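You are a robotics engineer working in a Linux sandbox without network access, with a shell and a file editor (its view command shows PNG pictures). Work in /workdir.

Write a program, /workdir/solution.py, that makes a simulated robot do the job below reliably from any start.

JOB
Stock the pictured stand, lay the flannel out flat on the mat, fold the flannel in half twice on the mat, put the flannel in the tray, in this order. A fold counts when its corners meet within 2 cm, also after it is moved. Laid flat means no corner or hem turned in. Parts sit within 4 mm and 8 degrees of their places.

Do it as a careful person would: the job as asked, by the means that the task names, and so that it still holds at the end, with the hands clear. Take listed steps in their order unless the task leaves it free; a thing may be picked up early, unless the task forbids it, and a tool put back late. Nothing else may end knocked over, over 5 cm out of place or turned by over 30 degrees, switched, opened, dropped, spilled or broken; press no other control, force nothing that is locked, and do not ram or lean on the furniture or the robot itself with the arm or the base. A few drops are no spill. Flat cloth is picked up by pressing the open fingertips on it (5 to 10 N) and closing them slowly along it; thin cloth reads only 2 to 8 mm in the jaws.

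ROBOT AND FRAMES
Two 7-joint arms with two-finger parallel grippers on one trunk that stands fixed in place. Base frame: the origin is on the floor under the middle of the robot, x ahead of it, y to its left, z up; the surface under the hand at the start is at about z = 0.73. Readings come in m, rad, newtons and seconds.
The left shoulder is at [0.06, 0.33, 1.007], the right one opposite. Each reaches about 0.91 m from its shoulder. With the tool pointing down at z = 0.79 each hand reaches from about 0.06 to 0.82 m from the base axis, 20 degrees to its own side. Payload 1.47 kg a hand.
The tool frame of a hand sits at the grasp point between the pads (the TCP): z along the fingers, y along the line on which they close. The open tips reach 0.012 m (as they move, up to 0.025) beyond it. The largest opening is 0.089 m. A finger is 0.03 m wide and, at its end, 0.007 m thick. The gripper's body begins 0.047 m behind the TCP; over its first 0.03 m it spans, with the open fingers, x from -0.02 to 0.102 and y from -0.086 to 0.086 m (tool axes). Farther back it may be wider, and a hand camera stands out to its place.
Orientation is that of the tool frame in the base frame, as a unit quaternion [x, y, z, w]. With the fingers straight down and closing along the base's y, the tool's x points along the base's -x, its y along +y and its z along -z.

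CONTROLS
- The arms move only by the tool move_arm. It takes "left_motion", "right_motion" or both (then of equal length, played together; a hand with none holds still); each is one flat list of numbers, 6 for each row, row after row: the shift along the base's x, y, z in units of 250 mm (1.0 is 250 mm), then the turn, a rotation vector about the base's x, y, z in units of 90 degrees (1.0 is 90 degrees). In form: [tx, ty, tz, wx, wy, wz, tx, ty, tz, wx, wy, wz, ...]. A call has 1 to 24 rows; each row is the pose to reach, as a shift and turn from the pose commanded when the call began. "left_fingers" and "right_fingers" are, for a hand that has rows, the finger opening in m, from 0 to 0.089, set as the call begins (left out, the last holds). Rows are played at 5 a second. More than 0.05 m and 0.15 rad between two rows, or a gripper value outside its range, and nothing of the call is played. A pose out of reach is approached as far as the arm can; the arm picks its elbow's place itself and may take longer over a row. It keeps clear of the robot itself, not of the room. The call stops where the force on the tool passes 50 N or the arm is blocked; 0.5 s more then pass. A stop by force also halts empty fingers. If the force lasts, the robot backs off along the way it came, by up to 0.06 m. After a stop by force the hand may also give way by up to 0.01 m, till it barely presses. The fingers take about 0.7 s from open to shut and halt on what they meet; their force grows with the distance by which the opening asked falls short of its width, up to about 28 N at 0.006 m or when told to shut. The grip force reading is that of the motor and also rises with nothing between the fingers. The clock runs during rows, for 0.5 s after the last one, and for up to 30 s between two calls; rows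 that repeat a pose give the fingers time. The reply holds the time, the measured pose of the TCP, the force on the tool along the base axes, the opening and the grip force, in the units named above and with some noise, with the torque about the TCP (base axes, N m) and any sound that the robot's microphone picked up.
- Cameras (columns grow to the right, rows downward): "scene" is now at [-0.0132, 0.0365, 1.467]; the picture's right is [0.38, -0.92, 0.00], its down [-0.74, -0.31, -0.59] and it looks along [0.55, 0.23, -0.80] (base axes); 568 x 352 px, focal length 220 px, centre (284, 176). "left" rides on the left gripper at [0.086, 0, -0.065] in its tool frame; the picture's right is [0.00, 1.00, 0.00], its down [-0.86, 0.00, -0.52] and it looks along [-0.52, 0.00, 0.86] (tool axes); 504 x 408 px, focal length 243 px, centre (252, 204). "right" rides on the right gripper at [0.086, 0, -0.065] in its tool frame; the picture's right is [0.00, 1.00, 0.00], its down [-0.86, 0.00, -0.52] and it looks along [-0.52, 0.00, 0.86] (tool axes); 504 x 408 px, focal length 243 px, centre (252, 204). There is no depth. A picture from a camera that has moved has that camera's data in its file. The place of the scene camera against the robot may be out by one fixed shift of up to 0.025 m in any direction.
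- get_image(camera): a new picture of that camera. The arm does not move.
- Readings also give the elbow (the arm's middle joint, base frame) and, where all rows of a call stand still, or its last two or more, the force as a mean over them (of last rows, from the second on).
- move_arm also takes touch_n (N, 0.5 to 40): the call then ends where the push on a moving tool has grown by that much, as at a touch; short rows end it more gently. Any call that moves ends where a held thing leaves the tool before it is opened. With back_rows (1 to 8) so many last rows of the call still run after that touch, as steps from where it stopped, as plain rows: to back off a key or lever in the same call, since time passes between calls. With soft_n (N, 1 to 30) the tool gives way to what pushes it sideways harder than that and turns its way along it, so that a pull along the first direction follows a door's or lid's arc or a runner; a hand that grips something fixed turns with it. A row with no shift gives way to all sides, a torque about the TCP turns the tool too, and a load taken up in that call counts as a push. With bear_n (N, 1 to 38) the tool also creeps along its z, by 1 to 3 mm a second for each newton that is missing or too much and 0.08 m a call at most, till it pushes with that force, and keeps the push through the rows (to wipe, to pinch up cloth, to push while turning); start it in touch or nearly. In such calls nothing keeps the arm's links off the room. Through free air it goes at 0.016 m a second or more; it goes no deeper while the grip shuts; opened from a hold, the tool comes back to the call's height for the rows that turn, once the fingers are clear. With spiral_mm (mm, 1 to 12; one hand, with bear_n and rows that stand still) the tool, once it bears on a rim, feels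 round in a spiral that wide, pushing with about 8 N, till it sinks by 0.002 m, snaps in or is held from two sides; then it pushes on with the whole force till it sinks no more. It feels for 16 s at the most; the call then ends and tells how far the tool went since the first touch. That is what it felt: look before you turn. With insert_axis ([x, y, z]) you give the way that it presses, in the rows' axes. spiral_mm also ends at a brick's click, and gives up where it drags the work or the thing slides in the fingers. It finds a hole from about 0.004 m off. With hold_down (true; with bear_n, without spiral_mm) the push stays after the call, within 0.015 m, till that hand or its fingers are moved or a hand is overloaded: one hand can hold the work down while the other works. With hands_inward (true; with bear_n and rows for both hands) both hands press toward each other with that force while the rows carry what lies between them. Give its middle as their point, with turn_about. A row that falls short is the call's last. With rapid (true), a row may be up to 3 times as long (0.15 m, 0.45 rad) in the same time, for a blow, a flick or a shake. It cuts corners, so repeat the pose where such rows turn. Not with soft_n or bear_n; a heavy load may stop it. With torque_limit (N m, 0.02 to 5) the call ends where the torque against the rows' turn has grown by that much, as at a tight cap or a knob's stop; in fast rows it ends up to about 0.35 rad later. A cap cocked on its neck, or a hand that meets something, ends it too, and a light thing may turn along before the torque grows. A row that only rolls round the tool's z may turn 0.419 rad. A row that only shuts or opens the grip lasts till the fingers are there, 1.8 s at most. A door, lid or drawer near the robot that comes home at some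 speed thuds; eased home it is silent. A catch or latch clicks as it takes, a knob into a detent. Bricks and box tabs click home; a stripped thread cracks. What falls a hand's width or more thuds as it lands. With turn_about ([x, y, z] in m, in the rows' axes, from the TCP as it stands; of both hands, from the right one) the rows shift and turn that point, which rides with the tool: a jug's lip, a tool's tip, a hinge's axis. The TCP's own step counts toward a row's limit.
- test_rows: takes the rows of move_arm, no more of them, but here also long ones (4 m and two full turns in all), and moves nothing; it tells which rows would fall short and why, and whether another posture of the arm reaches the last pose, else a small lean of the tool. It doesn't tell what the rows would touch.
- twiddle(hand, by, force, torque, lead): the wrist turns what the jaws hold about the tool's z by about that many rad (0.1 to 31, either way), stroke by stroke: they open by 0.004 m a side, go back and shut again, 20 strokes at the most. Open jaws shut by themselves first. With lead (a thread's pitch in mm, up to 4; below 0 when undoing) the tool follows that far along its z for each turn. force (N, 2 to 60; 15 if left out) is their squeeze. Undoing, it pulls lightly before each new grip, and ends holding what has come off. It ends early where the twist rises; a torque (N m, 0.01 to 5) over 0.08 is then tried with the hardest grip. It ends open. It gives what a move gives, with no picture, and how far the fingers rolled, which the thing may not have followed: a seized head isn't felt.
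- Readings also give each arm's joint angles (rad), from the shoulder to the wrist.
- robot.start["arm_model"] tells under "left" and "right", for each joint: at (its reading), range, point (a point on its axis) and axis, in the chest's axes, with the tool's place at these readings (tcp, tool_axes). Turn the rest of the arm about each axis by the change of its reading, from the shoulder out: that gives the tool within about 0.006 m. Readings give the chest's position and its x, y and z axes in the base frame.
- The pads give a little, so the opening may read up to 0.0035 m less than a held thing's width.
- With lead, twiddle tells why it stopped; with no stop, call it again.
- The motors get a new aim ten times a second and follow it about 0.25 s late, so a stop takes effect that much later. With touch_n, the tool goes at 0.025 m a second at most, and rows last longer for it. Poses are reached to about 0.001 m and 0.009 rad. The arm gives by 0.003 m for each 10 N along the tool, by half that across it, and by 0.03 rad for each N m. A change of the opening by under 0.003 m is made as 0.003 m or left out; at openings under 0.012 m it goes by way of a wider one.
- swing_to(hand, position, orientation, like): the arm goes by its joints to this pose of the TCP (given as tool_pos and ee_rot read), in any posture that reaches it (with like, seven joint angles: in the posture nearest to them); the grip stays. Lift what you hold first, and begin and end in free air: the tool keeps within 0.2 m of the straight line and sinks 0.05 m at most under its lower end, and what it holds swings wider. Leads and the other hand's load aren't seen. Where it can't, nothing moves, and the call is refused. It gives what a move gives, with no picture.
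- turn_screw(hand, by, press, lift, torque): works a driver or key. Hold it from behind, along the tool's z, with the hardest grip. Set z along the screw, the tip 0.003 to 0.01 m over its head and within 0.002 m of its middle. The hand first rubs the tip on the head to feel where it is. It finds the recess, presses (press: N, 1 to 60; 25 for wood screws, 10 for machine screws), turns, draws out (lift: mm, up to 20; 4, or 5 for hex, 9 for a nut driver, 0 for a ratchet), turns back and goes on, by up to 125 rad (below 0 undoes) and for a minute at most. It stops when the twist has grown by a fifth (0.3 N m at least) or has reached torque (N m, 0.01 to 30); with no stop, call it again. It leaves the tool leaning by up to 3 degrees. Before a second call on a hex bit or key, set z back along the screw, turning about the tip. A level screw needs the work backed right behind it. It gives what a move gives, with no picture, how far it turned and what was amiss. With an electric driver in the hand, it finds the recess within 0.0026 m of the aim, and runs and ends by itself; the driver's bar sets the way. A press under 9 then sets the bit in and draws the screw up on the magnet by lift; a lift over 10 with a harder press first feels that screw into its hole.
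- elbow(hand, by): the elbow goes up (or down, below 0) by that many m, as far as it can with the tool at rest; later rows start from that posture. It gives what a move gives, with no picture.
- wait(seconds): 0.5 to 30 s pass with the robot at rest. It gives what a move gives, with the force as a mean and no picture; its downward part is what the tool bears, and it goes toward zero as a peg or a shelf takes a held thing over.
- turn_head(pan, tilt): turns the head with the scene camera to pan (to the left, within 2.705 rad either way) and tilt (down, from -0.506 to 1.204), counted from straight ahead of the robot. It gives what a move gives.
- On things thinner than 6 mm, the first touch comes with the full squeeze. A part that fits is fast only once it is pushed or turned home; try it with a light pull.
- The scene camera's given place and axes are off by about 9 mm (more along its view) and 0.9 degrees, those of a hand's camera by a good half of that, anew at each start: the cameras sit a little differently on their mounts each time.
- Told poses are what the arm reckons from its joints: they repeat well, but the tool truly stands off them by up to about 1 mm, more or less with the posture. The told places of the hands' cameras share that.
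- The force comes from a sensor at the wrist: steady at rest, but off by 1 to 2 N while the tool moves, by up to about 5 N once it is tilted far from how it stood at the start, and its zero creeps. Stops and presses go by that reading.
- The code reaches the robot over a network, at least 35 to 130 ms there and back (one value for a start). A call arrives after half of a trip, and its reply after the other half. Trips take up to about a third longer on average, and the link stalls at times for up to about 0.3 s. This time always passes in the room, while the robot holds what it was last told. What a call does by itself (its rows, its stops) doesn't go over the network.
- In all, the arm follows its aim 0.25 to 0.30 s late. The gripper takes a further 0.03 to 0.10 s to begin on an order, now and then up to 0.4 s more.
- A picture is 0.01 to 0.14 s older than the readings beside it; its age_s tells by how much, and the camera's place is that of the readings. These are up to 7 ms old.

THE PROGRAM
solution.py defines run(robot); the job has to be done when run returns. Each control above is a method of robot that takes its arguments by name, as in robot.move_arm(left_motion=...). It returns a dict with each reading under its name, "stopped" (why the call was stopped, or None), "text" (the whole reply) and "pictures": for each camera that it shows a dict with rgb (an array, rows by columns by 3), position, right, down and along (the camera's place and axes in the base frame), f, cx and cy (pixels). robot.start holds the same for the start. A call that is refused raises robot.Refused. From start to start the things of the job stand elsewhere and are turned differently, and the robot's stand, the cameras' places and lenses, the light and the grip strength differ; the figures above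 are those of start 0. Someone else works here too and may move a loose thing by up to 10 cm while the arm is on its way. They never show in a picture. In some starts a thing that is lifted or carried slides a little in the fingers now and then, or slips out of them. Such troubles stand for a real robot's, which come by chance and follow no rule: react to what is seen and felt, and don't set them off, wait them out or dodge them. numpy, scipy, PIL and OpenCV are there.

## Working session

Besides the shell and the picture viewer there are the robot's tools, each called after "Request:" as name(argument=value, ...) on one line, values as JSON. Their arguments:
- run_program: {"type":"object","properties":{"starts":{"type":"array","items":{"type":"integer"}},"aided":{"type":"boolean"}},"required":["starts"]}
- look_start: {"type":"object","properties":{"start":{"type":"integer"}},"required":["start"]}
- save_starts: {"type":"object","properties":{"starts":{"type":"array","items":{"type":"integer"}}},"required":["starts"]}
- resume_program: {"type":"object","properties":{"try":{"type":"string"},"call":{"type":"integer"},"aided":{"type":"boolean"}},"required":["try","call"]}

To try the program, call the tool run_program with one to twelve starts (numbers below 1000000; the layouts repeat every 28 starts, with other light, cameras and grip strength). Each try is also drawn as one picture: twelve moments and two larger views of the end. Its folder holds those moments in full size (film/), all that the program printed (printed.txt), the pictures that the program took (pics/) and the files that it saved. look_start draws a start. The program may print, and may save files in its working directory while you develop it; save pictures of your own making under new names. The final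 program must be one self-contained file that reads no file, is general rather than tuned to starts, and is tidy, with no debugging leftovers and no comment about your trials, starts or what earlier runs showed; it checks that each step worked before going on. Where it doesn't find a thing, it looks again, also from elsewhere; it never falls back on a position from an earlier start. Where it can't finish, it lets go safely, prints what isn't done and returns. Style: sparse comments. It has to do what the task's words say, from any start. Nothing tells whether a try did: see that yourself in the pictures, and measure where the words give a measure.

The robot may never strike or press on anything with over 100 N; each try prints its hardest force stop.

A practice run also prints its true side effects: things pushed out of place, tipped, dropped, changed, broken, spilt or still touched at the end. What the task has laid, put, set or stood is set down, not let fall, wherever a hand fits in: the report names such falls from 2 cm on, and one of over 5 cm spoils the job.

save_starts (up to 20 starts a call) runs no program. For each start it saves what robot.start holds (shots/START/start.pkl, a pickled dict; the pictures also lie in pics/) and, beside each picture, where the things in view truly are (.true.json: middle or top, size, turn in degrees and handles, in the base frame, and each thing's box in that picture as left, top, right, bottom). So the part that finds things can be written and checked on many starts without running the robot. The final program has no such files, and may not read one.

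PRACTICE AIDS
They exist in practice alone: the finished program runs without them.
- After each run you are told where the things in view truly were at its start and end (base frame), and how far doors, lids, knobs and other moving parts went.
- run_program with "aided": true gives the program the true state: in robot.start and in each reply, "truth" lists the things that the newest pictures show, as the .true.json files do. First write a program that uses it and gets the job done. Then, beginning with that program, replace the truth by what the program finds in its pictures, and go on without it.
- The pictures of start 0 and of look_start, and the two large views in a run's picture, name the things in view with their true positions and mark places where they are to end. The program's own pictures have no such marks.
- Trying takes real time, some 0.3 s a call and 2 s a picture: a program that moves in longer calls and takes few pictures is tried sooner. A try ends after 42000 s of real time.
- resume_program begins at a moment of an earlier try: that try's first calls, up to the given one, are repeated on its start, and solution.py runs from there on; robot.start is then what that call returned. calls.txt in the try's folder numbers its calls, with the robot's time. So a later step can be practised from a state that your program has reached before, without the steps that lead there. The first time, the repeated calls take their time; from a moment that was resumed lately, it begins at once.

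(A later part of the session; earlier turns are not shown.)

```bash
cd /workdir && cat src/50_cloth.py | sed -n 330,620p
```

```text
    def spot(self, toward, length, width, run_up):
        """A handy place on the mat for a rectangle that is laid along a heading, clear of other things and with room for the run-up."""
        bench, options = self.bench, []
        rim = np.array([vec(place * [length, width] / 2, 0.008) for place in grid(*[np.linspace(-1, 1, 11)] * 2) if np.abs(place).max() > 0.99])
        touchdown = grid([-length / 2 - run_up], np.linspace(-width, width, 11) / 2, [0])
        leeway = MAT.size[:2] / 2 - turned(toward).apply(rim).max(0)[:2]
        for x, y, turn in grid(np.linspace(-leeway[0], leeway[0], 17), np.linspace(-leeway[1], leeway[1], 23), (-0.1, -0.05, 0, 0.05, 0.1)):
            middle = bench[MAT].p + [x, y, 0]
            points, line = (turned(toward + turn).apply(part) + middle for part in (rim, touchdown))
            rooms = vec(bench[MAT].inset(points).min() + 0.006, -bench[TRAY].inset(points).max() - 0.02, 0.003 - bench[BOARD].inset(points).max(),
                        bench[STAND].distance(points).min(), bench[LEAFLET].distance(points).min() - 0.04)
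            short = max(0, bench[TRAY].inset(line).max() + 0.005, bench[LEAFLET].inset(line).max() + 0.005)
            reach = {hand: norm((points - SHOULDER[hand])[:, :2]) for hand in HANDS}
            far_right = np.argmax(points @ [1, -1, 0])
            stretch = rises(reach["right"][far_right], 0.685, 0.703) * (length == SIDE) + rises(-reach["left"].min(), -0.255, -0.225) * (width < SIDE)
            handiness = 2 * np.abs(middle[:2] - self.HANDY).sum() + 0.5 * (abs(turn) + stretch) + 10 * max(0, middle[1] - 0.3)
            options.append((np.exp(-rooms / 0.012).sum() + handiness + 6 * short, Spot(middle[:2], heading(toward + turn), max(0.03, run_up - short))))
        return min(options, key=lambda option: option[0])[1]

    # ---- laying it out flat

    def pinches(self, hand, tip, side):
        """Ways of pinching a tip: a flat one across the hem that leaves it on that side, a rolled one across its point.
        Of doubled cloth only the top layer is taken, so that it falls open."""
        rolled = 1 - rises(tip.angle, 0.9, 1.3)
        for (twist, inset), flip in itertools.product(((0, 0), (0.4, 0), (-0.4, 0), (0.8, 0), (1.2, 0), (0, 0.009), (0, 0.022)), (0, PI)):
            along = heading(angle_of(tip.ways[side]) + side * (rolled * tip.angle / 2 + twist))
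            flat = Pinch.across(hand, tip.p, along, side * left_of(along), HEM, flip, inset)
            share = max(rolled, rises(twist, 0.2, 0.8))
            offset = (1 - share) * flat.offset + share * 0.022 * unit(tip.ways[1] + tip.ways[-1])
            cost = 0.1 * (flip != 0) + 1.2 * abs(twist) + 45 * inset
            pinch = flat._replace(offset=offset, cost=cost).with_bite(drift=HEM.drift * (share < 0.5))
            yield pinch._replace(offset=pinch.held - tip.p, bite=TOP_LAYER) if self.doubled and rolled < 0.25 else pinch

    @staticmethod
    def laying(pair, spot, span):
        """The stops that trail the hanging flannel onto the mat, from its far side toward the robot."""
        facing, length = angle_of(-spot.way), HEM.hang
        turn = wrap(facing + PI / 2 - angle_of(pair["left"].mark - pair["right"].mark))
        path = [(length - 0.07, length + 0.04)] + trailing(length, spot.run_up)
        middle = spot.middle + left_of(spot.way) * (pair["left"].inset - pair["right"].inset) / 2
        return {hand: [Stop(abreast(middle - (short + SIDE / 2 - length) * spot.way, facing, span)[hand], up,
                            wrap(facing + PI / 2, pinch.yaw + turn, PI)) for short, up in path] for hand, pinch in pair.items()}

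    def lifting(self, pair, spot, span):
        """The stops that lift the held hem from where the hands are and turn it across the spot."""
        tips, stops = {hand: self.tips(hand)[:2] for hand in HANDS}, {hand: [] for hand in HANDS}
        across, middle = tips["left"] - tips["right"], (tips["left"] + tips["right"]) / 2
        top = {hand: laying[0] for hand, laying in self.laying(pair, spot, span).items()}
        goal, turn = (top["left"].place + top["right"].place) / 2, wrap(angle_of(spot.way) - PI / 2 - angle_of(across))
        for share, rise in ((0, 0.2), (0.15, 0.45), (0.4, 0.7), (0.7, 0.9), (1, 1)):
            places = abreast(middle + share * (goal - middle), angle_of(-spot.way) - (1 - share) * turn, span + (1 - rise) * (norm(across) - span))
            for hand in HANDS:
                stops[hand].append(Stop(places[hand], top[hand].height * rise, pair[hand].yaw + share * (top[hand].yaw - pair[hand].yaw)))
        return stops

    def choose(self, outline, spot):
        """The best pinches at the two ends of a hem, in the order in which to make them; None if no hem can be taken."""
        def stops_of(pair):
            return {hand: stops[2::4] for hand, stops in self.laying(pair, spot, SIDE - 2 * HEM.overlap).items()}

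        def joins(ends, *tips):
            return all(any(norm(tip.p - end) < 0.075 for end in ends) for tip in tips)

        def unfolds(a, b):
            return self.open_side @ left_of(unit(a.p - b.p)) > 0.85

        # Taking the edge just laid again only helps a flannel that is nearly open and was held cleanly. An open one gains by
        # being turned over, as it is when the right hand comes first; a curled corner that is left alone then faces the mat.
        again = 3 + self.repeats if self.snagged or self.repeats else np.interp(outline.area / SIDE ** 2, (0.84, 0.88, 0.94, 0.97), (3, -1, -1, 2.5))
        hems = sorted(((cost + again * joins(self.laid_edge, a, b) - 3 * unfolds(a, b), a, b) for cost, a, b in outline.hems()),
                      key=lambda hem: hem[0])
        best = (hems[0][0] + 4 if hems else 0, None, False)
        for (cost, a, b), (first, second) in itertools.product(hems, (HANDS, HANDS[::-1])):
            turn = abs(wrap(angle_of(spot.way) - PI / 2 - angle_of(a.p - b.p if first == "left" else b.p - a.p)))
            cost += 0.3 * turn - 1.5 * (first == "right" and bool(self.curled) and not (joins(self.curled, a) or joins(self.curled, b)))
            if cost < best[0] and turn < 1.9:
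                options = {first: list(self.pinches(first, a, 1)), second: list(self.pinches(second, b, -1))}
                strain, pair = self.best_pair(options, stops_of, -spot.way, best[0] - cost)
                if pair:
                    best = (cost + strain, [pair[first], pair[second]][::1 if a.angle < b.angle else -1], joins(self.laid_edge, a, b))
        dbg("choose %.2f" % best[0], best[1] and [(p.hand, p.mark, round(p.yaw, 2), p.bite.drift > 0, corner_truth(p.mark)) for p in best[1]])
        self.repeats = (self.repeats + 1) * best[2]
        return best[1]

    def take_hem(self, first, second):
        """Pinches one tip, draws it aside if the other hand needs the room, and pinches the other."""
        self.bench.park(second.hand)
        if not self.take_tip(first):
            return False
        away = unit(first.mark - second.mark)
        for shift in np.arange(0, 0.13, 0.02):
            stop = Stop(self.holding[first.hand].held + away * shift, 0.02 + 0.012 * (shift > 0), first.yaw)
            pose = self.posture(first.hand, stop, away)[1]
            if min(apart(pose, second.pose(TABLE + up)) for up in (0, 0.06)) > 0.025:
                break
        if shift > 0 and not self.drag(first.hand, stop, away):
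            return False
        return self.take_tip(second) and len(self.holding) == 2

    def lay(self, pair, spot):
        """Lifts the held hem, draws it taut and lays the flannel on the spot."""
        way, widest = -spot.way, SIDE + 0.008 - sum(HEM.overlap + pinch.inset for pinch in pair.values())
        span = min(norm(self.tips("left") - self.tips("right")), widest - 0.015)
        while span < 0.25 and self.routes(self.lifting(pair, spot, span), way)[1] > 2:
            span += 0.02
        if not self.carry(self.lifting(pair, spot, span), way, 0.035, rest=2):
            return
        if not self.carry({hand: stops[:1] for hand, stops in self.laying(pair, spot, widest).items()}, way, 0.003, touch_n=4):
            return
        dbg("stretched", span, norm(self.tips("left") - self.tips("right")), self.rig.gap("left"), self.rig.gap("right"))
        laying = self.laying(pair, spot, norm(self.tips("left") - self.tips("right")) - 0.005)
        self.snagged = self.doubled or max(self.rig.gap(hand) for hand in HANDS) > 0.0034
        if not self.carry({hand: stops[:3] for hand, stops in laying.items()}, way, 0.025, rest=3):
            return
        dbg_look(self, "hang")
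        self.open_side = vec(0, 0)
        if self.carry({hand: stops[3:] for hand, stops in laying.items()}, way, 0.026, rest=2):
            self.place, self.laid_edge, self.missed = spot.middle, [self.tips(hand)[:2] + 0.02 * spot.way for hand in HANDS], []
            self.release(spot.way, HEM.sweep)

    def draw(self, outline):
        """Draws a tip of the flannel out, and toward the place where both hands reach well."""
        shift, mat, options = (self.HANDY + self.bench[MAT].p[:2]) / 2 - outline.middle, self.bench[MAT].p[:2], []
        for tip, hand, side in itertools.product(outline.tips, HANDS, (1, -1)):
            outward = unit(tip.p - outline.middle)
            goal = np.clip(tip.p + shift + 0.05 * outward, mat - 0.17, mat + 0.17)
            for pinch in self.pinches(hand, tip, side):
                stop = Stop(goal, 0.03, wrap(pinch.yaw, azimuth(hand, goal) - PI))
                if abs(stop.yaw - pinch.yaw) < 1:
                    options.append((self.strain(pinch) + tip.angle - 15 * outward @ (goal - tip.p), pinch, stop))
        options = [(cost + self.posture(pinch.hand, stop, pinch.inward)[0], pinch, stop)
                   for cost, pinch, stop in sorted(options, key=lambda option: option[0])[:12] if cost < np.inf]
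        if not options:
            raise Trouble("the flannel lies where no hand can pinch it")
        _, pinch, stop = min(options, key=lambda option: option[0])
        dbg("draw", pinch.hand, pinch.mark, stop.place, corner_truth(pinch.mark))
        self.bench.park(other_hand(pinch.hand))
        if self.take_tip(pinch) and self.drag(pinch.hand, stop, pinch.inward):
            self.place = (outline.middle + stop.place) / 2

    def spread(self, outline):
        """One step toward a flat flannel: a hem is taken and laid afresh or, if none can be, a tip is drawn out."""
        self.doubled = bool(self.laid_edge) and outline.area < 0.62 * SIDE ** 2 and self.passes % 3 < 2
        spot = self.spot(PI, SIDE, SIDE, 0.08)
        dbg("spot", spot.middle - self.bench[MAT].p[:2], spot, self.doubled)
        pinches = self.choose(outline, spot)
        if pinches is None:
            self.draw(outline)
        elif self.take_hem(*pinches):
            self.lay({pinch.hand: pinch for pinch in pinches}, spot)
        self.passes, self.curled = self.passes + 1, []
        return True

    def is_flat(self, outline):
        """Whether it lies open and square on the mat, with its far corners, which end up on the outside of the packet, not curled up."""
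        slack = 0.0007 * max(0, self.passes - 4)
        dbg("flat %.1f %.1f" % (1000 * outline.unevenness(), 1000 * outline.shear()), (1000 * outline.bluntness()).round())
        if outline.unevenness() > 0.012 + 1.2 * slack or outline.bluntness().max() > 0.0105 + 0.3 * slack or outline.shear() > 0.009 + slack:
            return False
        if self.bench[MAT].inset(outline.corners).min() < -0.012:
            return False
        for corner, yaw, limit in zip(outline.corners[2:], (-1.0, 1.0 - 2 * PI), (0.008, 0.0075)):
            height = outline.curl(corner, self.bench.view_of("left", corner, 0.13, yaw, 1.0))
            dbg("curl %.1f" % (1000 * height), corner_truth(corner))
            if height > limit + max(slack, 0.0012 * self.doubts):
                self.curled, self.doubts = [corner], self.doubts + 1
                return False
        return True

    # ---- folding and stowing

    def moving(self, pair, spot):
        """The stops that lift the flannel by a crease till it hangs, and trail it down on a spot."""
        left, right = (pair[hand].held for hand in HANDS)
        turn, span, stops = wrap(angle_of(spot.way) - PI / 2 - angle_of(left - right)), 0.99 * norm(left - right), {}
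        aside = left_of(spot.way) * (sum(pinch.offset for pinch in pair.values()) @ turned(-turn).apply(vec(left_of(spot.way), 0))[:2]) / 2
        floor = self.bench.support(spot.middle) - TABLE + pair["left"].bite.top / 2
        for hand, pinch in pair.items():
            length = pinch.bite.hang
            end = spot.middle + spot.way * (length - SIDE / 4) + aside
            path = [(end - spot.way * short, up, turn) for short, up in trailing(length, spot.run_up, floor)]
            shares = np.arange(0, 1, 0.55 / max(abs(turn), 0.55))
            path = [((1 - share) * (left + right) / 2 + share * path[0][0], path[0][1], share * turn) for share in shares] + path
            stops[hand] = [Stop(abreast(place, angle_of(left - right) - PI / 2 + twist, span)[hand], up, pinch.yaw + twist) for place, up, twist in path]
        return stops

    @staticmethod
    def at_ends(marks, bites):
        """Each hand's ways of pinching its end of the line between two marks; on a short line the cameras must face outward."""
        along = unit(marks[1] - marks[0])
        ways = grid((0, PI), (0, 0.017, 0.034, 0.05)) if bites[0] is SHEET else grid((0, 0.15, 0.3), [0])
        return {hand: [Pinch.across(hand, mark, side * along, left_of(along), bite, turn, inset) for turn, inset in ways]
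                for hand, mark, bite, side in zip(HANDS, marks, bites, (1, -1))}

    def take_up(self, outline, marks, bites, spot):
        """Lifts the flannel by the line between two marks and brings it to where it starts to trail. Returns whether it did."""
        cost, pair = self.best_pair(self.at_ends(marks, bites), lambda pair: self.moving(pair, spot), spot.way, 8)
        dbg("plan", round(cost, 2), spot, pair and [(p.mark, round(p.yaw, 2)) for p in pair.values()])
        if not (pair and self.poise(pair, outline) and self.take_both(pair)):
            return False
        self.place = spot.middle
        return self.carry({hand: stops[:-5] for hand, stops in self.moving(pair, spot).items()}, spot.way, 0.022, rest=1)

    def lay_down(self, spot):
        """Trails the hanging flannel onto a spot. Returns whether both hands brought it there."""
        dbg_look(self, "high")
        stops = self.moving(self.holding, spot)
        if not (self.carry({hand: stops[hand][-6:-4] for hand in HANDS}, spot.way, 0.02, rest=2)
                and self.carry({hand: stops[hand][-4:] for hand in HANDS}, spot.way, 0.024, rest=1)):
            return False
        dbg_look(self, "down")
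        self.place, self.laid_edge, self.open_side = spot.middle, [self.tips(hand)[:2] + 0.02 * spot.way for hand in HANDS], -spot.way
        self.release(spot.way)
        return True

    def first_fold(self, outline):
        """Lifts the flannel by its middle so that its halves hang together, turns it and lays it down as a strip with the crease
        on the left and the near half, whose corners were pinched last, underneath."""
        spot = self.spot(PI / 2, SIDE / 2, SIDE, 0.11)
        return self.take_up(outline, outline.midline(3), (SHEET, SHEET), spot) and self.lay_down(spot)

    def second_fold(self, outline):
        """Folds the strip in the same way, to a packet with the new crease toward the robot."""
        spot, layers = self.spot(PI + 0.08, SIDE / 2, SIDE / 2, 0.11), LAYERS._replace(least=max(0.0032, LAYERS.least - self.leeway / 6))
        return self.take_up(outline, outline.midline(3), (CREASE, layers), spot) and self.lay_down(spot)

    def stow(self, outline):
        """Carries the packet by its crease and draws it into the tray over the far rim."""
        def spot_in(tray):
            way = -heading(tray_heading(tray))
            return Spot(tray.p[:2] - 0.006 * way, way, 0.08)

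        tray, depth = Clearer(self.bench).find_tray(), PACKET.depth + (0, -0.003, 0.003, -0.006, 0.006)[self.stalls]
        bite = PACKET._replace(depth=depth, gap=depth + PACKET.gathered, drift=depth / 2, hang=(SIDE - depth) / 2)
        if not self.take_up(outline, outline.crease_ends(), (bite, bite), spot_in(tray)):
            return False
        seen = find_level(TRAY, [self.rig.look(hand) for hand in HANDS], tray.p, np.arange(0, PI / 2, 0.04))
        dbg("tray from above", seen.score, against_truth(seen))
        if seen.score > 0.3 and 0.008 < norm(seen.p - tray.p) < 0.13:
            tray = self.bench.note(seen)
        return self.lay_down(spot_in(tray))

    def is_strip(self, outline):
        return outline.is_folded(SIDE / 2, SIDE + 0.003, self.leeway)

    def is_packet(self, outline):
        return outline.is_folded(SIDE / 2, SIDE / 2, self.leeway + 0.0005)

    def is_handled_packet(self, outline):
        return outline.is_folded(SIDE / 2, SIDE / 2, self.leeway + 0.005)

    def is_stowed(self, outline):
        tray = fit(self.bench[TRAY], [outline.view], (8, 6, 4, 3, 2), LEVEL)
        dbg("tray at last", tray.score, against_truth(tray), tray.inset(outline.points).min())
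        return tray.score > 0.3 and tray.inset(outline.points).min() > 0.003 and self.is_handled_packet(outline)

    def run(self):
        """Does one step at a time and looks. A step that fails is repeated if it can be; else the flannel is laid out afresh."""
        def untouched_sheet(outline):
            return not self.touched and outline.unevenness() < 0.016

        def untouched_strip(outline):
            return not self.touched and outline.is_folded(SIDE / 2, SIDE, self.leeway + 0.004)

        steps = [Step(self.spread, self.is_flat, None, 0.42, HEM.top, "lay the flannel out flat"),
                 Step(self.first_fold, self.is_strip, untouched_sheet, 0.35, CREASE.top, "fold the flannel once"),
                 Step(self.second_fold, self.is_packet, untouched_strip, 0.28, PACKET.top, "fold the flannel again"),
                 Step(self.stow, self.is_stowed, self.is_handled_packet, 0.3, PACKET.top, "put the flannel in the tray")]
        self.bench.lowest = TABLE + 0.13
        Clearer(self.bench).run()
        done, outline = 0, self.look()
        for count in range(self.MOST_STEPS):
            step, self.touched, self.leeway = steps[done], False, 0.0004 * max(0, count - 8)
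            finished = step.do(outline)
            self.let_go()
            outline = self.look(step.height, step.top)
            if finished and step.worked(outline):
                done, self.stalls = done + 1, 0
            elif done and self.stalls < 4 and step.repeatable(outline):
                self.stalls += 1
            elif done:
                done, self.stalls, self.passes = 0, 0, 0
            dbg("STEP", step.name, "->", done, "t=%.0f" % self.rig.now["t"])
            if done == len(steps):
                return
        raise Trouble("it could not " + steps[done].name)
```

```bash
cd /workdir && cat src/10_core.py src/20_view.py
```

```text
"""Stocks the polishing stand, then spreads the flannel, folds it twice and lays it in the tray."""
import contextlib
import copy
import itertools
from collections import namedtuple
from functools import cached_property, lru_cache

import cv2
import numpy as np
from scipy import ndimage
from scipy.optimize import least_squares
from scipy.spatial import cKDTree
from scipy.spatial.transform import Rotation as Rot

PI = np.pi
UP = np.array([0.0, 0.0, 1.0])
TABLE = 0.73
BOARD_TOP = TABLE + 0.01
TRAY_FLOOR = TABLE + 0.004
SIDE = 0.335
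OPEN = 0.089
HANDS = ("left", "right")
SHOULDER = {"left": np.array([0.06, 0.33, 1.007]), "right": np.array([0.06, -0.33, 1.007])}
CAMERA_MOUNT = np.array([0.086, 0.0, -0.065])
CAMERA_AXES = np.array([[0, 1, 0], [-0.855, 0, -0.519], [-0.519, 0, 0.855]]).T
POINTING_DOWN = Rot.from_quat([0, 1, 0, 0])


class Trouble(Exception):
    """A step could not be done."""


def vec(*parts):
    return np.hstack(parts).astype(float)


def norm(v):
    return np.linalg.norm(v, axis=-1)


def unit(v):
    return np.asarray(v, float) / max(np.linalg.norm(v), 1e-9)


def heading(angle):
    return np.array([np.cos(angle), np.sin(angle)])


def angle_of(v):
    return np.arctan2(v[1], v[0])


def left_of(v):
    return np.array([-v[1], v[0]])


def wrap(angle, about=0.0, period=2 * PI):
    return (angle - about + period / 2) % period - period / 2 + about


def turned(yaw):
    return Rot.from_rotvec(yaw * UP)


def rises(values, low, high):
    return np.clip((values - low) / (high - low), 0, 1)


def grid(*axes):
    return np.array(list(itertools.product(*axes)), float)


# ---------------------------------------------------------------- the hands

def tip_reach(gap):
    """How far the fingertips stand beyond the TCP; they swing on an arc."""
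    return float(np.interp(gap, [0, 0.02, 0.035, 0.05, 0.07, OPEN], [0.0255, 0.0257, 0.025, 0.0235, 0.019, 0.012]))


def finger_points(gap, side, reach):
    return np.vstack([grid((-0.015, 0, 0.015), side * (gap / 2 + vec(0, 0.007 + 0.45 * back)), [reach - back])
                      for back in np.linspace(0, reach + 0.047, 7)])


@lru_cache(maxsize=None)
def hand_points(gap, shut_to):
    """Points all over a hand whose fingers close from one opening to another."""
    body = grid(np.linspace(-0.02, 0.02, 3), np.linspace(-0.086, 0.086, 9), (-0.047, -0.077))
    camera = grid(np.linspace(0.04, 0.102, 4), np.linspace(-0.03, 0.03, 4), (-0.047, -0.09))
    wrist = np.array([vec((0.052 if z < 0.2 else 0.06) * heading(a), -z) for a in np.arange(12) * PI / 6 for z in np.arange(0.09, 0.42, 0.04)])
    return np.vstack([body, camera, wrist] + [finger_points(gap, side, tip_reach(shut_to)) for side in (-1, 1)])


class Pose:
    """A tool pose: place, yaw (not wrapped) and lean (the level way in which the fingers point, in rad)."""

    def __init__(self, p, yaw, lean=(0.0, 0.0)):
        self.p, self.yaw, self.lean = np.array(p, float), float(yaw), np.array(lean, float)

    @staticmethod
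    def of(p, rot, near_yaw):
        z = rot.apply(UP)
        lean = unit(z[:2]) * np.arctan2(norm(z[:2]), -z[2])
        x = (Pose.tilt(lean).inv() * rot).apply([1, 0, 0])
        return Pose(p, wrap(angle_of(-x), near_yaw), lean)

    @staticmethod
    def tilt(lean):
        return Rot.from_rotvec([lean[1], -lean[0], 0.0])

    @staticmethod
    def by_point(place, yaw, lean=(0.0, 0.0), point=(0.0, 0.0, 0.0255)):
        """The pose that brings a point of the tool (the shut fingertips, if none is named) to a place."""
        pose = Pose(place, yaw, lean)
        return pose.moved(-pose.rot.apply(point))

    @cached_property
    def rot(self):
        return Pose.tilt(self.lean) * turned(self.yaw) * POINTING_DOWN

    def point(self, local):
        return self.p + self.rot.apply(local)

    def moved(self, shift):
        return Pose(self.p + shift, self.yaw, self.lean)

    def at_height(self, z):
        return Pose(vec(self.p[:2], z), self.yaw, self.lean)

    def backed(self, distance):
        return Pose(self.point(-distance * UP), self.yaw, self.lean)

    def toward(self, other, share):
        return Pose(self.p + share * (other.p - self.p), self.yaw + share * (other.yaw - self.yaw),
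                    self.lean + share * (other.lean - self.lean))


def azimuth(hand, p):
    return angle_of(np.asarray(p)[:2] - SHOULDER[hand][:2])


def wrist_slack(hand, pose):
    """How far the last joint is from its end stop, in rad; the stop is where the camera faces the shoulder."""
    turn = pose.yaw - azimuth(hand, pose.point([0, 0, -0.25]))
    return min(-0.09 - turn, turn + 6.19)


def reach_slack(hand, pose):
    """How much farther the arm could stretch, in m."""
    axis = pose.rot.apply(UP)
    flange = pose.p - 0.247 * axis - SHOULDER[hand]
    across = flange - axis * (flange @ axis)
    return 0.64 - norm(flange - 0.076 * unit(across))


def within_reach(hand, pose):
    return wrist_slack(hand, pose) > 0.3 and reach_slack(hand, pose) > 0.005


def other_hand(hand):
    return HANDS[hand == "left"]


def apart(first, second):
    """The room between the two hands at these poses."""
    a, b = (pose.point(hand_points(0.05, 0)) for pose in (first, second))
    return cKDTree(a).query(b)[0].min()


def viewpoint(target, height, yaw, slant=0.0):
    """The pose whose camera is height above the target and sees it clear of the fingers, slant off the plumb line."""
    ahead = heading(yaw)
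    eye = vec(np.asarray(target)[:2] - ahead * height * np.tan(slant), TABLE + height)
    return Pose.by_point(eye, yaw, ahead * (slant - 0.3), CAMERA_MOUNT)


class Rig:
    """The robot, with the poses last commanded and the corrections of the hand cameras' mounts."""

    def __init__(self, robot):
        self.robot, self.now, self.sounds = robot, robot.start, ""
        self.aim = {hand: self.pose(hand) for hand in HANDS}
        self.mount = {hand: np.zeros(6) for hand in HANDS}

    def pose(self, hand):
        p, wrist = np.array(self.now[hand + "_tool_pos"]), self.now[hand + "_joint angles"][6]
        near_yaw = azimuth(hand, p) - PI + (wrist if hand == "left" else -wrist)
        return Pose.of(p, Rot.from_quat(self.now[hand + "_ee_rot"]), near_yaw)

    def force(self, hand):
        return np.array(self.now.get(hand + "_mean force", self.now[hand + "_wrist_force"]))

    def gap(self, hand):
        return self.now[hand + "_finger_gap"]

    def bumped(self):
        return "leant on" in self.now["text"] or "was blocked" in self.now["text"]

    def rows(self, hand, poses):
        start = self.aim[hand]
        back = start.rot.inv()
        return [float(x) for q in poses for x in vec((q.p - start.p) / 0.25, (q.rot * back).as_rotvec() / (PI / 2))]

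    def play(self, tracks, fingers=None, **options):
        """Plays a pose a row for each hand. Returns whether all rows ran to their end."""
        count = len(next(iter(tracks.values())))
        for first in range(0, count, 24):
            part = {hand: track[first:first + 24] for hand, track in tracks.items()}
            call = {hand + "_motion": self.rows(hand, poses) for hand, poses in part.items()}
            if fingers is not None and first == 0:
                call.update({hand + "_fingers": float(np.clip(fingers, 0, OPEN)) for hand in part})
            self.now = self.robot.move_arm(**call, **options)
            self.sounds += "".join(text for text in self.now["text"].splitlines() if text.startswith("heard"))
            whole = not self.now["stopped"] and "out of reach" not in self.now["text"]
            for hand, poses in part.items():
                rested = len(poses) > 1 and poses[-1] is poses[-2] and norm(self.force(hand)) < 2.5
                self.aim[hand] = poses[-1] if whole and not options and not rested else self.pose(hand)
            if not whole:
                return False
        return True

    def tracks(self, routes, step, rest):
        """Cuts routes (waypoints for each hand, None to stay) into rows of at most step metres."""
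        tracks = {hand: [self.aim[hand]] for hand in routes}
        for goals in zip(*routes.values()):
            legs = [(track[-1], goal or track[-1]) for track, goal in zip(tracks.values(), goals)]
            size = max(max(norm(b.p - a.p) / step, np.hypot(b.yaw - a.yaw, norm(b.lean - a.lean)) / 0.13) for a, b in legs)
            count = max(1, int(np.ceil(size)))
            for track, (a, b) in zip(tracks.values(), legs):
                track += [a.toward(b, (k + 1) / count) for k in range(count)]
        return {hand: track[1:] + track[-1:] * rest for hand, track in tracks.items()}

    def move(self, routes, step=0.04, fingers=None, rest=0, **options):
        return self.play(self.tracks(routes, step, rest), fingers, **options)

    def go(self, hand, *route, **options):
        return self.move({hand: route}, **options)

    def stay(self, hands, rows=1, fingers=None, **options):
        hands = [hands] if isinstance(hands, str) else hands
        return self.play({hand: [self.aim[hand]] * rows for hand in hands}, fingers, **options)

    def settle(self, hand, pose, step=0.02):
        """Goes to a pose and works off what the arm misses it by."""
        for _ in range(3):
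            if not self.go(hand, pose, step=step, rest=2):
                return False
            there = self.pose(hand)
            if norm(there.p - pose.p) < 0.0004 and (there.rot * pose.rot.inv()).magnitude() < 0.005:
                break
        return True

    def can_play(self, routes):
        """Asks the robot whether the arms could follow these routes."""
        tracks = self.tracks(routes, 0.2, 0)
        count = len(next(iter(tracks.values())))
        picks = np.unique(np.linspace(0, count - 1, min(count, 24)).round().astype(int))
        reply = self.robot.test_rows(**{hand + "_motion": self.rows(hand, [track[k] for k in picks])
                                        for hand, track in tracks.items()})
        return "every row is in reach" in reply["text"]

    def swing(self, hand, pose):
        """Goes to a pose in free air by the joints, ending with the elbow up."""
        sign, bearing = (-1 if hand == "left" else 1), azimuth(hand, pose.p)
        like = [sign * bearing, 0.0, 0.0, 1.8, 0.0, 1.3, -sign * (pose.yaw - bearing + PI)]
        try:
            self.now = self.robot.swing_to(hand=hand, position=pose.p.tolist(), orientation=pose.rot.as_quat().tolist(),
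                                           like=[float(angle) for angle in like])
        except self.robot.Refused:
            return False
        self.aim[hand] = pose
        return self.stay(hand, 2)

    def move_elbow(self, hand, by):
        with contextlib.suppress(self.robot.Refused):
            self.now = self.robot.elbow(hand=hand, by=by)
        dbg("elbow", hand, self.now[hand + "_elbow"], self.now[hand + "_joint angles"])

    def raise_elbow(self, hand):
        """Gets an elbow that has sunk toward the other arm out of its way."""
        aside = left_of(heading(azimuth(hand, self.aim[hand].p))) @ (self.now[hand + "_elbow"] - SHOULDER[hand])[:2]
        if aside * np.sign(SHOULDER[hand][1]) < -0.05:
            self.move_elbow(hand, 0.1)

    def look(self, hand):
        picture = self.robot.get_image(camera=hand)["pictures"][hand]
        return View(picture, self.mount[hand], self.gap(hand))


# ---------------------------------------------------------------- pictures

class View:
    """A picture with its camera; mount corrects the told camera (shift and turn in its own axes)."""

    def __init__(self, picture, mount, gap=OPEN):
        self.picture, self.rgb, self.gap = picture, picture["rgb"], gap
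        told = np.column_stack([picture["right"], picture["down"], picture["along"]])
        self.eye = picture["position"] + told @ mount[:3]
        self.axes = told @ Rot.from_rotvec(mount[3:]).as_matrix()
        self.f, self.centre = picture["f"], np.array([picture["cx"], picture["cy"]]) - 0.5

    def project(self, points):
        local = (np.asarray(points) - self.eye) @ self.axes
        return self.centre + self.f * local[..., :2] / np.maximum(local[..., 2:], 1e-3)

    def rays(self, pixels):
        flat = (np.asarray(pixels, float) - self.centre) / self.f
        return np.concatenate([flat, np.ones(flat.shape[:-1] + (1,))], -1) @ self.axes.T

    def on_plane(self, pixels, z):
        rays = self.rays(pixels)
        return self.eye + rays * (z - self.eye[2]) / np.minimum(rays[..., 2:], -1e-3)

    def blank(self, outlines=()):
        """A mask of the picture without its border and without the hulls of these sets of pixels."""
        mask = np.pad(np.ones(np.subtract(self.rgb.shape[:2], 6), np.uint8), 3)
        for pixels in outlines:
            hull = cv2.convexHull(np.clip(pixels, -2000, 2000).round().astype(np.int32))
            cv2.polylines(cv2.fillConvexPoly(mask, hull, 0), [hull], True, 0, 5)
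        return mask

    @cached_property
    def mask(self):
        """The pixels that the hand's own fingers leave free."""
        fingers = [(finger_points(self.gap - 0.003, side, tip_reach(self.gap) - 0.002) - CAMERA_MOUNT) @ CAMERA_AXES for side in (-1, 1)]
        mask = self.blank(self.centre + self.f * local[:, :2] / local[:, 2:] for local in fingers)
        mask[int(self.centre[1] + 0.72 * self.f):] = 0
        return mask

    def masked(self, mask):
        view = copy.copy(self)
        view.mask = mask
        return view

    def without(self, things):
        return self.masked(self.mask & self.blank(self.project(thing.hull()) for thing in things))

    def shows(self, pixels):
        cols, rows = (np.clip(pixels[..., k].round(), 0, self.mask.shape[1 - k] - 1).astype(int) for k in (0, 1))
        return self.mask[rows, cols] > 0

    @cached_property
    def smooth(self):
        return cv2.GaussianBlur(self.rgb.astype(np.float32), (0, 0), 0.6) + 12

    @cached_property
    def tones(self):
        """Brightness, red over green and green over blue, on log scales."""
        red, green, blue = np.log(self.smooth).transpose(2, 0, 1)
        return np.dstack([(red + green + blue) / 3, red - green, green - blue])


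def sample(image, pixels):
    pixels = pixels.astype(np.float32)
    return cv2.remap(image, pixels[..., 0], pixels[..., 1], cv2.INTER_LINEAR, borderMode=cv2.BORDER_REPLICATE)


class Plan:
    """A square grid on a level plane, onto which pictures are drawn as seen from above."""

    def __init__(self, middle, size, cell, z=TABLE):
        self.count, self.cell, self.z = int(size / cell), cell, z
        self.corner = np.asarray(middle)[:2] + size / 2
        self.places = self.place(np.indices((self.count, self.count))[::-1].transpose(1, 2, 0))

    def place(self, pixels):
        return self.corner - np.asarray(pixels, float)[..., ::-1] * self.cell

    def pixel(self, places):
        return (self.corner - np.asarray(places)[..., :2])[..., ::-1] / self.cell

    def draw(self, view, image):
        """The image on this grid, and where the view shows the grid."""
        pixels = view.project(np.dstack([self.places, np.full(self.places.shape[:2], self.z)]))
        return sample(image, pixels), view.shows(pixels)


def grain(plan, view):
    tone, seen = plan.draw(view, view.tones[..., 0])
    fine = cv2.GaussianBlur(tone, (0, 0), 0.8) - cv2.GaussianBlur(tone, (0, 0), 6)
    fine /= np.sqrt(cv2.GaussianBlur(fine ** 2, (0, 0), 8)) + 0.015
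    return np.clip(128 + 50 * fine, 0, 255).astype(np.uint8), ndimage.binary_erosion(seen, iterations=10)


def same_spots(first, second):
    """Pixels of two grain pictures that show the same spots."""
    here = cv2.goodFeaturesToTrack(first[0], 150, 0.02, 12, mask=(first[1] & second[1]).astype(np.uint8), blockSize=9)
    if here is None:
        return np.zeros((2, 0, 2))
    there = cv2.calcOpticalFlowPyrLK(first[0], second[0], here, None, winSize=(25, 25), maxLevel=2)[0]
    pairs = [(a, b) for a, b in zip(here[:, 0], there[:, 0]) if norm(a - b) < 15 and np.corrcoef(
        cv2.getRectSubPix(first[0], (25, 25), a).ravel(), cv2.getRectSubPix(second[0], (25, 25), b).ravel())[0, 1] > 0.6]
    return np.reshape(pairs, (-1, 2, 2)).transpose(1, 0, 2)


def calibrate(pictures, middle):
    """The mount correction with which pictures from all round agree about the table and the board."""
    mount, plan = np.zeros(6), Plan(middle, 0.8, 0.0016)
    for scale in (0.003, 0.001):
        views = [View(picture, mount) for picture in pictures]
        grains = [grain(plan, view) for view in views]
        links = []
        for pair in itertools.combinations(range(len(views)), 2):
            spots = plan.place(same_spots(*(grains[k] for k in pair)))
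            links.append([(k, views[k].project(np.insert(places, 2, TABLE, 1))) for k, places in zip(pair, spots)])

        def misfit(guess):
            tried = [View(picture, guess) for picture in pictures]
            low, high = (np.vstack([tried[a].on_plane(pa, z) - tried[b].on_plane(pb, z) for (a, pa), (b, pb) in links])[:, :2]
                         for z in (TABLE, BOARD_TOP))
            return vec(np.where((norm(low) < norm(high))[:, None], low, high).ravel() / scale, guess[:3] / 0.01, guess[3:] / 0.02)

        mount = least_squares(misfit, mount, loss="cauchy", x_scale=0.005).x
    return mount
```

```bash
cd /workdir && cat dev/par2.py | head -60; python3 dev/par2.py 2>&1 | tail -70; cat src/40_outline.py
```

```text
import re, glob, numpy as np
rows=[]
for run in ('062','072','078','081'):
    for d in sorted(glob.glob(f'runs/{run}_start*')):
        L=open(d+'/printed.txt').read().split('\n'); flat=f1=None
        for i,l in enumerate(L):
            if l.startswith('flat'): flat=l
            if l.startswith('fold1'): f1=l
            if l.startswith('fold2'):
                m=re.search(r'(\d+,\d+ f\S+ )?A(\d+) x(\S+) y(\S+) z(\S+)',l)
                u=re.search(r'u\S+( c\S+)*',flat); z=re.findall(r' z(\S+)',flat)[-1]; o=re.search(r' ([0-3]{4}) o',flat)[1]
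                p=re.search(r'(\d+,\d+ f\S+ )?P\S+ far\S+ near\S+',f1); g=re.findall(r' g([\d.]+)',l)
                st=[]
                for k in L[i+1:]:
                    if not k.startswith('stow'): break
                    a=re.search(r'A(\d+)',k); st.append(''.join(re.findall(r' g[\d.]+,([\d.]+)',k))+':'+(a[1] if a else '-'))
                rows.append((int(m[2]) if m else 99,d[5:8]+'/'+d[-3:],o,u and u[0],'z'+z,p and p[0],','.join(g),m and m[1],' '.join(st)))
for r in sorted(rows,key=lambda r:r[0]): print(*r)
11 062/460 3012 u0.7/s2.8/b3 c1.3 c1.1 z2,12,12,1 P7,9 far-6,1 near-8,-4 4.0,4.8 None 6.4:14
11 072/506 3012 u1.9/s4.8/b6,4 c1.8 c3.9 z1,13,16,1 171,341 f.992 P9,11 far-9,1 near-5,-10 3.6,4.7 173,176 f.979  
11 078/545 3012 u2.2/s2.8/b4,5 c2.4 c3.0 z1,11,12,2 172,340 f.991 P5,11 far-4,-2 near-4,-10 3.7,4.7 172,175 f.981  
13 078/536 2103 u-0.2/s1.7/b2,2 c3.4 c2.3 z3,1,13,5 170,344 f.971 P9,10 far0,-10 near-3,-8 3.2,4.7 173,179 f.949  
13 078/540 3210 u2.1/s7.9/b2,4 c2.7 c3.8 z4,10,1,1 170,344 f.984 P7,8 far-5,-1 near-2,-8 3.5,4.3 171,177 f.982  
14 062/453 2301 u2.5/s7.2/b5 c0.8 c4.8 z1,1,10,1 P4,6 far6,-2 near2,-3 3.6,4.4 None 5.2:16
14 072/507 2103 u1.2/s0.0/b1,3 c4.5 c4.8 z5,10,10,4 172,341 f.974 P7,8 far1,-4 near2,-3 4.5,4.8 173,174 f.970  
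15 062/449 2103 u8.0/s1.7/b6 c4.0 c5.3 z3,10,10,1 P4,9 far-4,-8 near-1,3 3.8,4.6 None 4.9:18
15 081/578 3210 u4.3/s3.0/b5,4 c3.2 c4.0 z2,11,1,1 171,346 f.976 P6,8 far-5,0 near-5,-6 4.0,4.4 173,175 f.974  6.4:14
16 081/560 3012 u2.7/s6.9/b1,5 c0.3 c2.7 z1,10,13,1 170,338 f.992 P7,11 far-7,1 near-6,-9 3.6,4.3 171,175 f.979  5.8:9
17 072/513 3012 u4.4/s7.5/b1,6 c2.6 c1.0 z2,10,15,1 169,346 f.970 P9,12 far-9,-2 near-7,-10 3.6,4.4 171,177 f.966  
17 072/519 3210 u6.9/s7.7/b1,9 c2.5 c7.1 z1,8,1,1 170,340 f.974 P11,11 far-9,6 near-4,-10 3.6,4.3 171,176 f.962  
17 081/566 3210 u4.6/s6.1/b4,3 c3.0 c8.3 z9,11,10,1 170,347 f.965 P11,12 far-7,-1 near-6,-9 4.1,4.9 174,173 f.965  11.6:18 12.5:20 12.5:19 11.9:19 8.4:47
18 062/452 3012 u0.7/s6.7/b3 c4.5 c2.2 z1,12,10,6 P7,14 far-6,-1 near-9,-8 4.0,4.4 None 
18 072/531 2301 u2.6/s8.4/b4,6 c0.6 c3.5 z1,1,1,1 172,344 f.973 P2,9 far-2,-9 near2,-1 3.6,4.4 175,175 f.963  
18 081/563 3012 u2.5/s2.6/b1,10 c2.6 c11.1 z1,9,7,1 172,341 f.986 P6,10 far-8,6 near-4,-4 3.7,4.4 173,177 f.977  5.1:15
18 081/586 3012 u3.6/s5.8/b1,4 c1.4 c5.2 z2,8,11,3 170,344 f.981 P4,9 far-2,1 near-3,-8 3.6,4.9 171,176 f.979  5.9:13
19 062/448 2301 u-0.5/s7.3/b3 c3.7 c1.2 z1,1,14,5 P6,9 far1,-9 near0,0 3.7,4.4 None 4.8:16
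19 072/515 2103 u2.3/s2.3/b3,4 c4.6 c7.7 z6,22,8,1 171,342 f.982 P8,9 far1,-7 near1,-8 3.9,4.7 172,176 f.970  
19 081/583 0321 u4.5/s1.7/b4,6 c2.5 c6.8 z8,9,12,1 171,342 f.974 P6,6 far2,0 near5,-4 3.6,4.8 170,175 f.971  6.0:16
19 081/584 3210 u5.6/s6.9/b6,6 c3.1 c5.1 z7,10,1,1 170,343 f.975 P8,11 far-8,0 near-5,-6 3.6,4.8 172,178 f.968  4.8:21
20 072/504 3012 u3.0/s6.3/b0,4 c2.3 c2.7 z1,6,17,1 170,341 f.985 P7,11 far-11,1 near-6,-3 3.9,4.4 172,181 f.955  
20 072/526 3210 u0.5/s3.2/b6,3 c1.5 c6.6 z8,10,1,1 171,342 f.982 P5,11 far-6,-1 near-5,-2 3.6,3.9 175,180 f.959  
20 081/570 2103 u8.9/s3.3/b10,5 c7.5 c1.2 z1,1,1,10 172,347 f.970 P15,19 far7,-17 near6,-10 6.1,5.1 175,175 f.980  12.2:21 4.4:27
20 081/581 2103 u2.1/s2.3/b1,4 c1.2 c1.1 z1,9,12,1 171,337 f.973 P2,3 far1,-2 near0,2 3.6,4.3 171,174 f.963  4.8:18
21 062/450 3210 u-0.8/s8.0/b3 c4.2 c3.8 z4,11,12,1 P9,11 far-7,1 near-2,-9 3.6,4.1 None 4.8:23
21 078/537 2301 u-3.4/s8.4/b2,5 c1.8 c1.1 z1,1,12,1 173,346 f.979 P3,5 far5,-2 near2,-2 3.5,4.4 173,177 f.976  
22 081/567 3210 u8.2/s3.1/b9,4 c4.6 c4.2 z7,12,2,4 171,346 f.969 P12,14 far-11,-1 near-11,-4 3.5,4.9 171,182 f.962  
23 078/546 2103 u3.8/s4.5/b1,7 c3.0 c4.7 z5,12,8,1 169,342 f.987 P7,15 far0,-1 near15,-2 4.3,5.7 173,175 f.976  
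24 062/473 0123 u-0.2/s2.0/b4 c3.3 c4.1 z14,7,12,1 P10,15 far5,-10 near1,-10 4.6,4.9 None 
25 072/518 2103 u1.4/s2.8/b1,5 c5.0 c6.0 z3,8,13,1 171,344 f.979 P6,11 far4,0 near4,-10 4.1,4.8 174,175 f.967  
25 081/580 1230 u7.5/s1.2/b8,3 c1.1 c8.0 z4,1,1,1 172,344 f.975 P5,7 far-3,-4 near-7,-2 4.1,4.9 174,174 f.975  5.9:13
29 072/529 1230 u4.5/s6.9/b5,4 c2.2 c6.1 z3,1,19,1 171,344 f.971 P4,14 far-3,-2 near-4,-13 3.7,4.3 173,184 f.942  
34 062/462 2103 u2.6/s2.9/b6 c3.7 c5.3 z6,9,10,1 P10,13 far0,-11 near0,-10 3.5,3.5 None 4.0:25
34 078/544 3210 u5.9/s7.9/b4,5 c2.3 c1.8 z1,10,1,1 170,342 f.983 P4,13 far-4,-1 near-5,-12 3.6,3.6 171,186 f.943  
42 072/523 2301 u0.4/s0.3/b2,6 c7.8 c7.2 z1,13,8,9 170,345 f.969 P5,12 far4,2 near10,-7 3.6,3.6 172,186 f.931  
99 072/511 2301 u3.6/s2.8/b5,4 c5.7 c0.2 z1,1,5,8 173,343 f.963 P8,15 far7,-4 near9,-7 3.2 None 
99 078/554 3012 u11.2/s6.4/b3,6 c1.8 c3.7 z1,6,15,1 172,340 f.965 P9,12 far-8,-5 near-9,-8 2.4 None 
99 078/557 3210 u7.5/s3.2/b5,5 c8.0 c7.1 z8,3,1,11 172,344 f.977 P9,11 far-3,-2 near-1,-8 4.3,2.7 None 
99 081/577 3012 u0.7/s4.1/b2,4 c1.4 c3.7 z1,5,11,1 170,343 f.985 P10,13 far-9,-5 near-8,-10 3.5,3.8 None 
99 081/583 3210 u2.7/s6.1/b3,7 c0.7 c7.2 z5,10,5,1 171,343 f.971 P11,14 far-12,2 near-8,-8 3.6,4.1 None 
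99 081/586 3012 u7.6/s8.6/b2,7 c5.6 c7.9 z1,6,11,6 171,342 f.978 P9,12 far-5,7 near-4,-10 2.3 None 

# ---------------------------------------------------------------- seeing the flannel

Tip = namedtuple("Tip", "p index angle ways")


def purple(view):
    """Above 0 where a pixel has the flannel's colour, or the pinkish white to which glare bleaches it."""
    _, red, green = view.tones.transpose(2, 0, 1)
    glare = view.smooth[..., ::2].min(2)
    pale = (glare > 245) & (glare > view.smooth[..., 1] + 4)
    bleached = pale | ndimage.binary_dilation(ndimage.binary_opening(pale, iterations=2), iterations=12, mask=glare > 245)
    return np.where(bleached, 0.2, np.minimum(red - green - 0.4, 3 * np.minimum(-green - 0.1, red + 0.03)))


def crossing(first, second):
    """Where the lines through two runs of points cross."""
    normals = [np.linalg.svd(points - points.mean(0))[2][1] for points in (first, second)]
    return np.linalg.lstsq(normals, [normal @ points.mean(0) for normal, points in zip(normals, (first, second))], rcond=None)[0]


class Outline:
    """The flannel's outline on the table as one picture shows it, counter-clockwise."""
    STEP = 0.002

    def __init__(self, view, middle, size, height):
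        self.view, self.plan = view, Plan(middle, size, 0.0012, TABLE + height)
        image, seen = self.plan.draw(view, purple(view))
        labels, count = ndimage.label(ndimage.binary_opening((image > 0) & seen, iterations=1))
        sizes = np.bincount(labels.ravel(), minlength=2)[1:]
        self.mask = ndimage.binary_fill_holes(labels == np.argmax(sizes) + 1)
        self.area, self.tips = self.mask.sum() * self.plan.cell ** 2, []
        self.found = self.whole = self.area > 0.0008
        if self.found:
            self.trace(cv2.distanceTransform(np.pad(seen[1:-1, 1:-1], 1).astype(np.uint8), cv2.DIST_L2, 3) * self.plan.cell)

    def trace(self, margin):
        pixels = max(cv2.findContours(self.mask.astype(np.uint8), cv2.RETR_EXTERNAL, cv2.CHAIN_APPROX_NONE)[0], key=len)[:, 0]
        points = ndimage.gaussian_filter1d(self.plan.place(pixels), 1.0, axis=0, mode="wrap")
        points = points if cv2.contourArea(points.astype(np.float32), True) > 0 else points[::-1]
        run = vec(0, np.cumsum(norm(np.roll(points, -1, 0) - points)))
        self.points = np.column_stack([np.interp(np.arange(0, run[-1], self.STEP), run, vec(column, column[0])) for column in points.T])
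        self.inside = self.plan.places[self.mask][::7]
        self.middle = self.inside.mean(0)
        open_view = sample(margin, self.plan.pixel(self.points)[None])[0] > 0.005
        self.whole, self.seen = open_view.all(), open_view
        ahead, behind = (np.roll(self.points, -k, 0) - self.points for k in (14, -14))
        angles = (angle_of(behind.T) - angle_of(ahead.T)) % (2 * PI)
        sharpest = (angles == ndimage.minimum_filter1d(angles, 15, mode="wrap")) & ndimage.minimum_filter1d(open_view, 15, mode="wrap")
        self.tips = [self.tip_at(index, angles[index]) for index in np.flatnonzero(sharpest & (angles < 2.5))]

    def tip_at(self, index, angle):
        legs = {side: self.points[(index + side * np.arange(3, 18)) % len(self.points)] for side in (1, -1)}
        p, sharp = self.points[index], crossing(*legs.values())
        p = sharp if norm(sharp - p) < 0.005 else p
        return Tip(p, index, angle, {side: unit(leg[6:].mean(0) - p) for side, leg in legs.items()})

    def covers(self, place):
        return sample(self.mask.astype(np.uint8), self.plan.pixel(place)[None, None])[0, 0] > 0

    @cached_property
    def box(self):
        """The corners of the smallest rectangle round the outline: near left, near right, far right, far left."""
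        corners = cv2.boxPoints(cv2.minAreaRect(self.points.astype(np.float32))).astype(float)
        corners = corners[np.argsort(angle_of((corners - self.middle).T))]
        return np.roll(corners, -np.argmax([unit(corners[k] - corners[(k + 1) % 4]) @ heading(1.4) for k in range(4)]), 0)

    @cached_property
    def corners(self):
        return np.array([self.tip_at(np.argmin(norm(self.points - corner)), PI / 2).p for corner in self.box])

    @property
    def size(self):
        """The width and the length of that rectangle, as the robot faces it."""
        return norm(self.box[1:3] - self.box[:2])

    def unevenness(self):
        """By how much the outline falls short of the flat flannel's, in m."""
        sides, diagonals = norm(np.roll(self.corners, -1, 0) - self.corners), norm(self.corners[:2] - self.corners[2:])
        return max(SIDE - sides.min(), 1.414 * SIDE - diagonals.mean(), SIDE - self.area / SIDE)

    def beside(self, side, shares):
        """The points of the outline at these shares of the way along a side: 0 near, 1 right, 2 far, 3 left."""
        start, end = self.box[side % 4], self.box[(side + 1) % 4]
        return self.points[[np.argmin(norm(self.points - start - share * (end - start))) for share in shares]]

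    @cached_property
    def frame(self):
        """Where the lines of the four sides cross."""
        sides = [self.beside(side, np.linspace(0.1, 0.9, 25)) for side in range(4)]
        return np.array([crossing(sides[k - 1], sides[k]) for k in range(4)])

    def shear(self):
        """By how much the right side is ahead of the left one, either way."""
        return np.ptp(norm(self.frame[:2] - self.frame[2:])) / 1.414

    def bluntness(self):
        """How much is missing of each corner."""
        return np.array([((corner - self.points) @ unit(corner - self.middle)).min() for corner in self.frame])

    def midline(self, side):
        """The points of a side and of the opposite one that lie halfway between the other two."""
        shares = np.linspace(0.08, 0.24, 9)
        inner = np.array([(self.beside(side + 1, run) + self.beside(side + 3, 1 - run)).mean(0) / 2 for run in (shares, 1 - shares)])
        way = unit(inner[1] - inner[0])
        return np.array([inner[0] + way * ((self.beside(side + k, (0.45, 0.5, 0.55)).mean(0) - inner[0]) @ way) for k in (0, 2)])

    def crease_ends(self):
        """The ends of the near side, left and right; stray corners further back do not shift them."""
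        near, shares = self.beside(0, np.linspace(0.1, 0.9, 25)), np.linspace(0.1, 0.35, 12)
        along = np.linalg.svd(near - near.mean(0))[2][0]
        return np.array([near.mean(0) + along * ((side.mean(0) - near.mean(0)) @ along) for side in (self.beside(3, 1 - shares), self.beside(1, shares))])

    def curl(self, corner, view):
        """About how high a corner stands: by that much it seems to stick out in a low view from over the cloth."""
        low = Outline(view, corner, 0.34, self.plan.z - TABLE)
        points = low.points[low.seen] if low.found else np.zeros((0, 2))
        beyond = np.array([-cv2.pointPolygonTest(self.points.astype(np.float32), tuple(point), True) for point in points])
        tip, hems = beyond[norm(points - corner) < 0.035], beyond[np.abs(norm(points - corner) - 0.09) < 0.03]
        return tip.max() - np.median(hems) if len(tip) and len(hems) else 0.0

    def is_folded(self, width, length, leeway):
        """Whether it is a rectangle of this size; layers that do not meet make it larger and leave its corners empty."""
        excess = self.size - [width, length] - 0.002
        return bool((np.abs(excess) < 0.0095 + leeway).all() and self.area > (0.955 - 4 * leeway) * self.size.prod())

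    def outermost(self, place, way):
        """The point of the outline near a place that sticks out most along a way."""
        offsets = self.points - place
        return self.points[np.argmax(offsets @ way - 8 * norm(offsets) ** 2)]

    def unmoved(self, views):
        """Whether new pictures show each side of the outline where it was."""
        ahead = np.roll(self.points, -4, 0) - np.roll(self.points, 4, 0)
        inward = 0.008 * left_of(ahead.T).T / norm(ahead)[:, None]
        seen, agrees = np.zeros((2, len(ahead)), bool)
        for view in views:
            inner, outer = (view.project(np.insert(self.points + side * inward, 2, self.plan.z, 1)) for side in (1, -1))
            shown = view.shows(inner) & view.shows(outer)
            seen |= shown
            agrees |= shown & (sample(purple(view), inner[None])[0] > 0) & (sample(purple(view), outer[None])[0] < 0)
        sides = [seen & (inward @ unit(a - b) > 0.006) for a, b in zip(self.box, np.roll(self.box, 1, 0))]
        dbg("unmoved", [(side.sum(), agrees[side].sum()) for side in sides])
        return all(agrees[side].mean() > 0.4 for side in sides if side.sum() > 20)

    def tip_near(self, place, into):
        """The nearest tip from which the cloth lies the way into; None if there is none."""
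        tips = [tip for tip in self.tips if norm(tip.p - place) < 0.03 and tip.angle < 2.2 and unit(tip.ways[1] + tip.ways[-1]) @ unit(into) > 0.6]
        return min(tips, key=lambda tip: norm(tip.p - place)).p if tips else None

    def hems(self):
        """Pairs of tips that may be the two ends of a hem, the likeliest first, each with a cost."""
        found, count, spread = [], len(self.points), rises(self.area / SIDE ** 2, 0.35, 0.7)
        for a, b in itertools.permutations(self.tips, 2):
            length = norm(b.p - a.p)
            if (b.index - a.index) % count < 0.55 * count and 0.1 < length < SIDE + 0.02:
                outside = np.mean((self.inside - a.p) @ left_of(unit(b.p - a.p)) < -0.004)
                blunt = sum(2 * rises(tip.angle, 1.7, 2.5) + 0.8 * abs(tip.angle - 0.6 - spread) for tip in (a, b))
                found.append((blunt + 14 * outside + abs(SIDE - length) * (4 + 14 * spread) + 25 * max(0, 0.16 - length), a, b))
        return sorted(found, key=lambda hem: hem[0])
```

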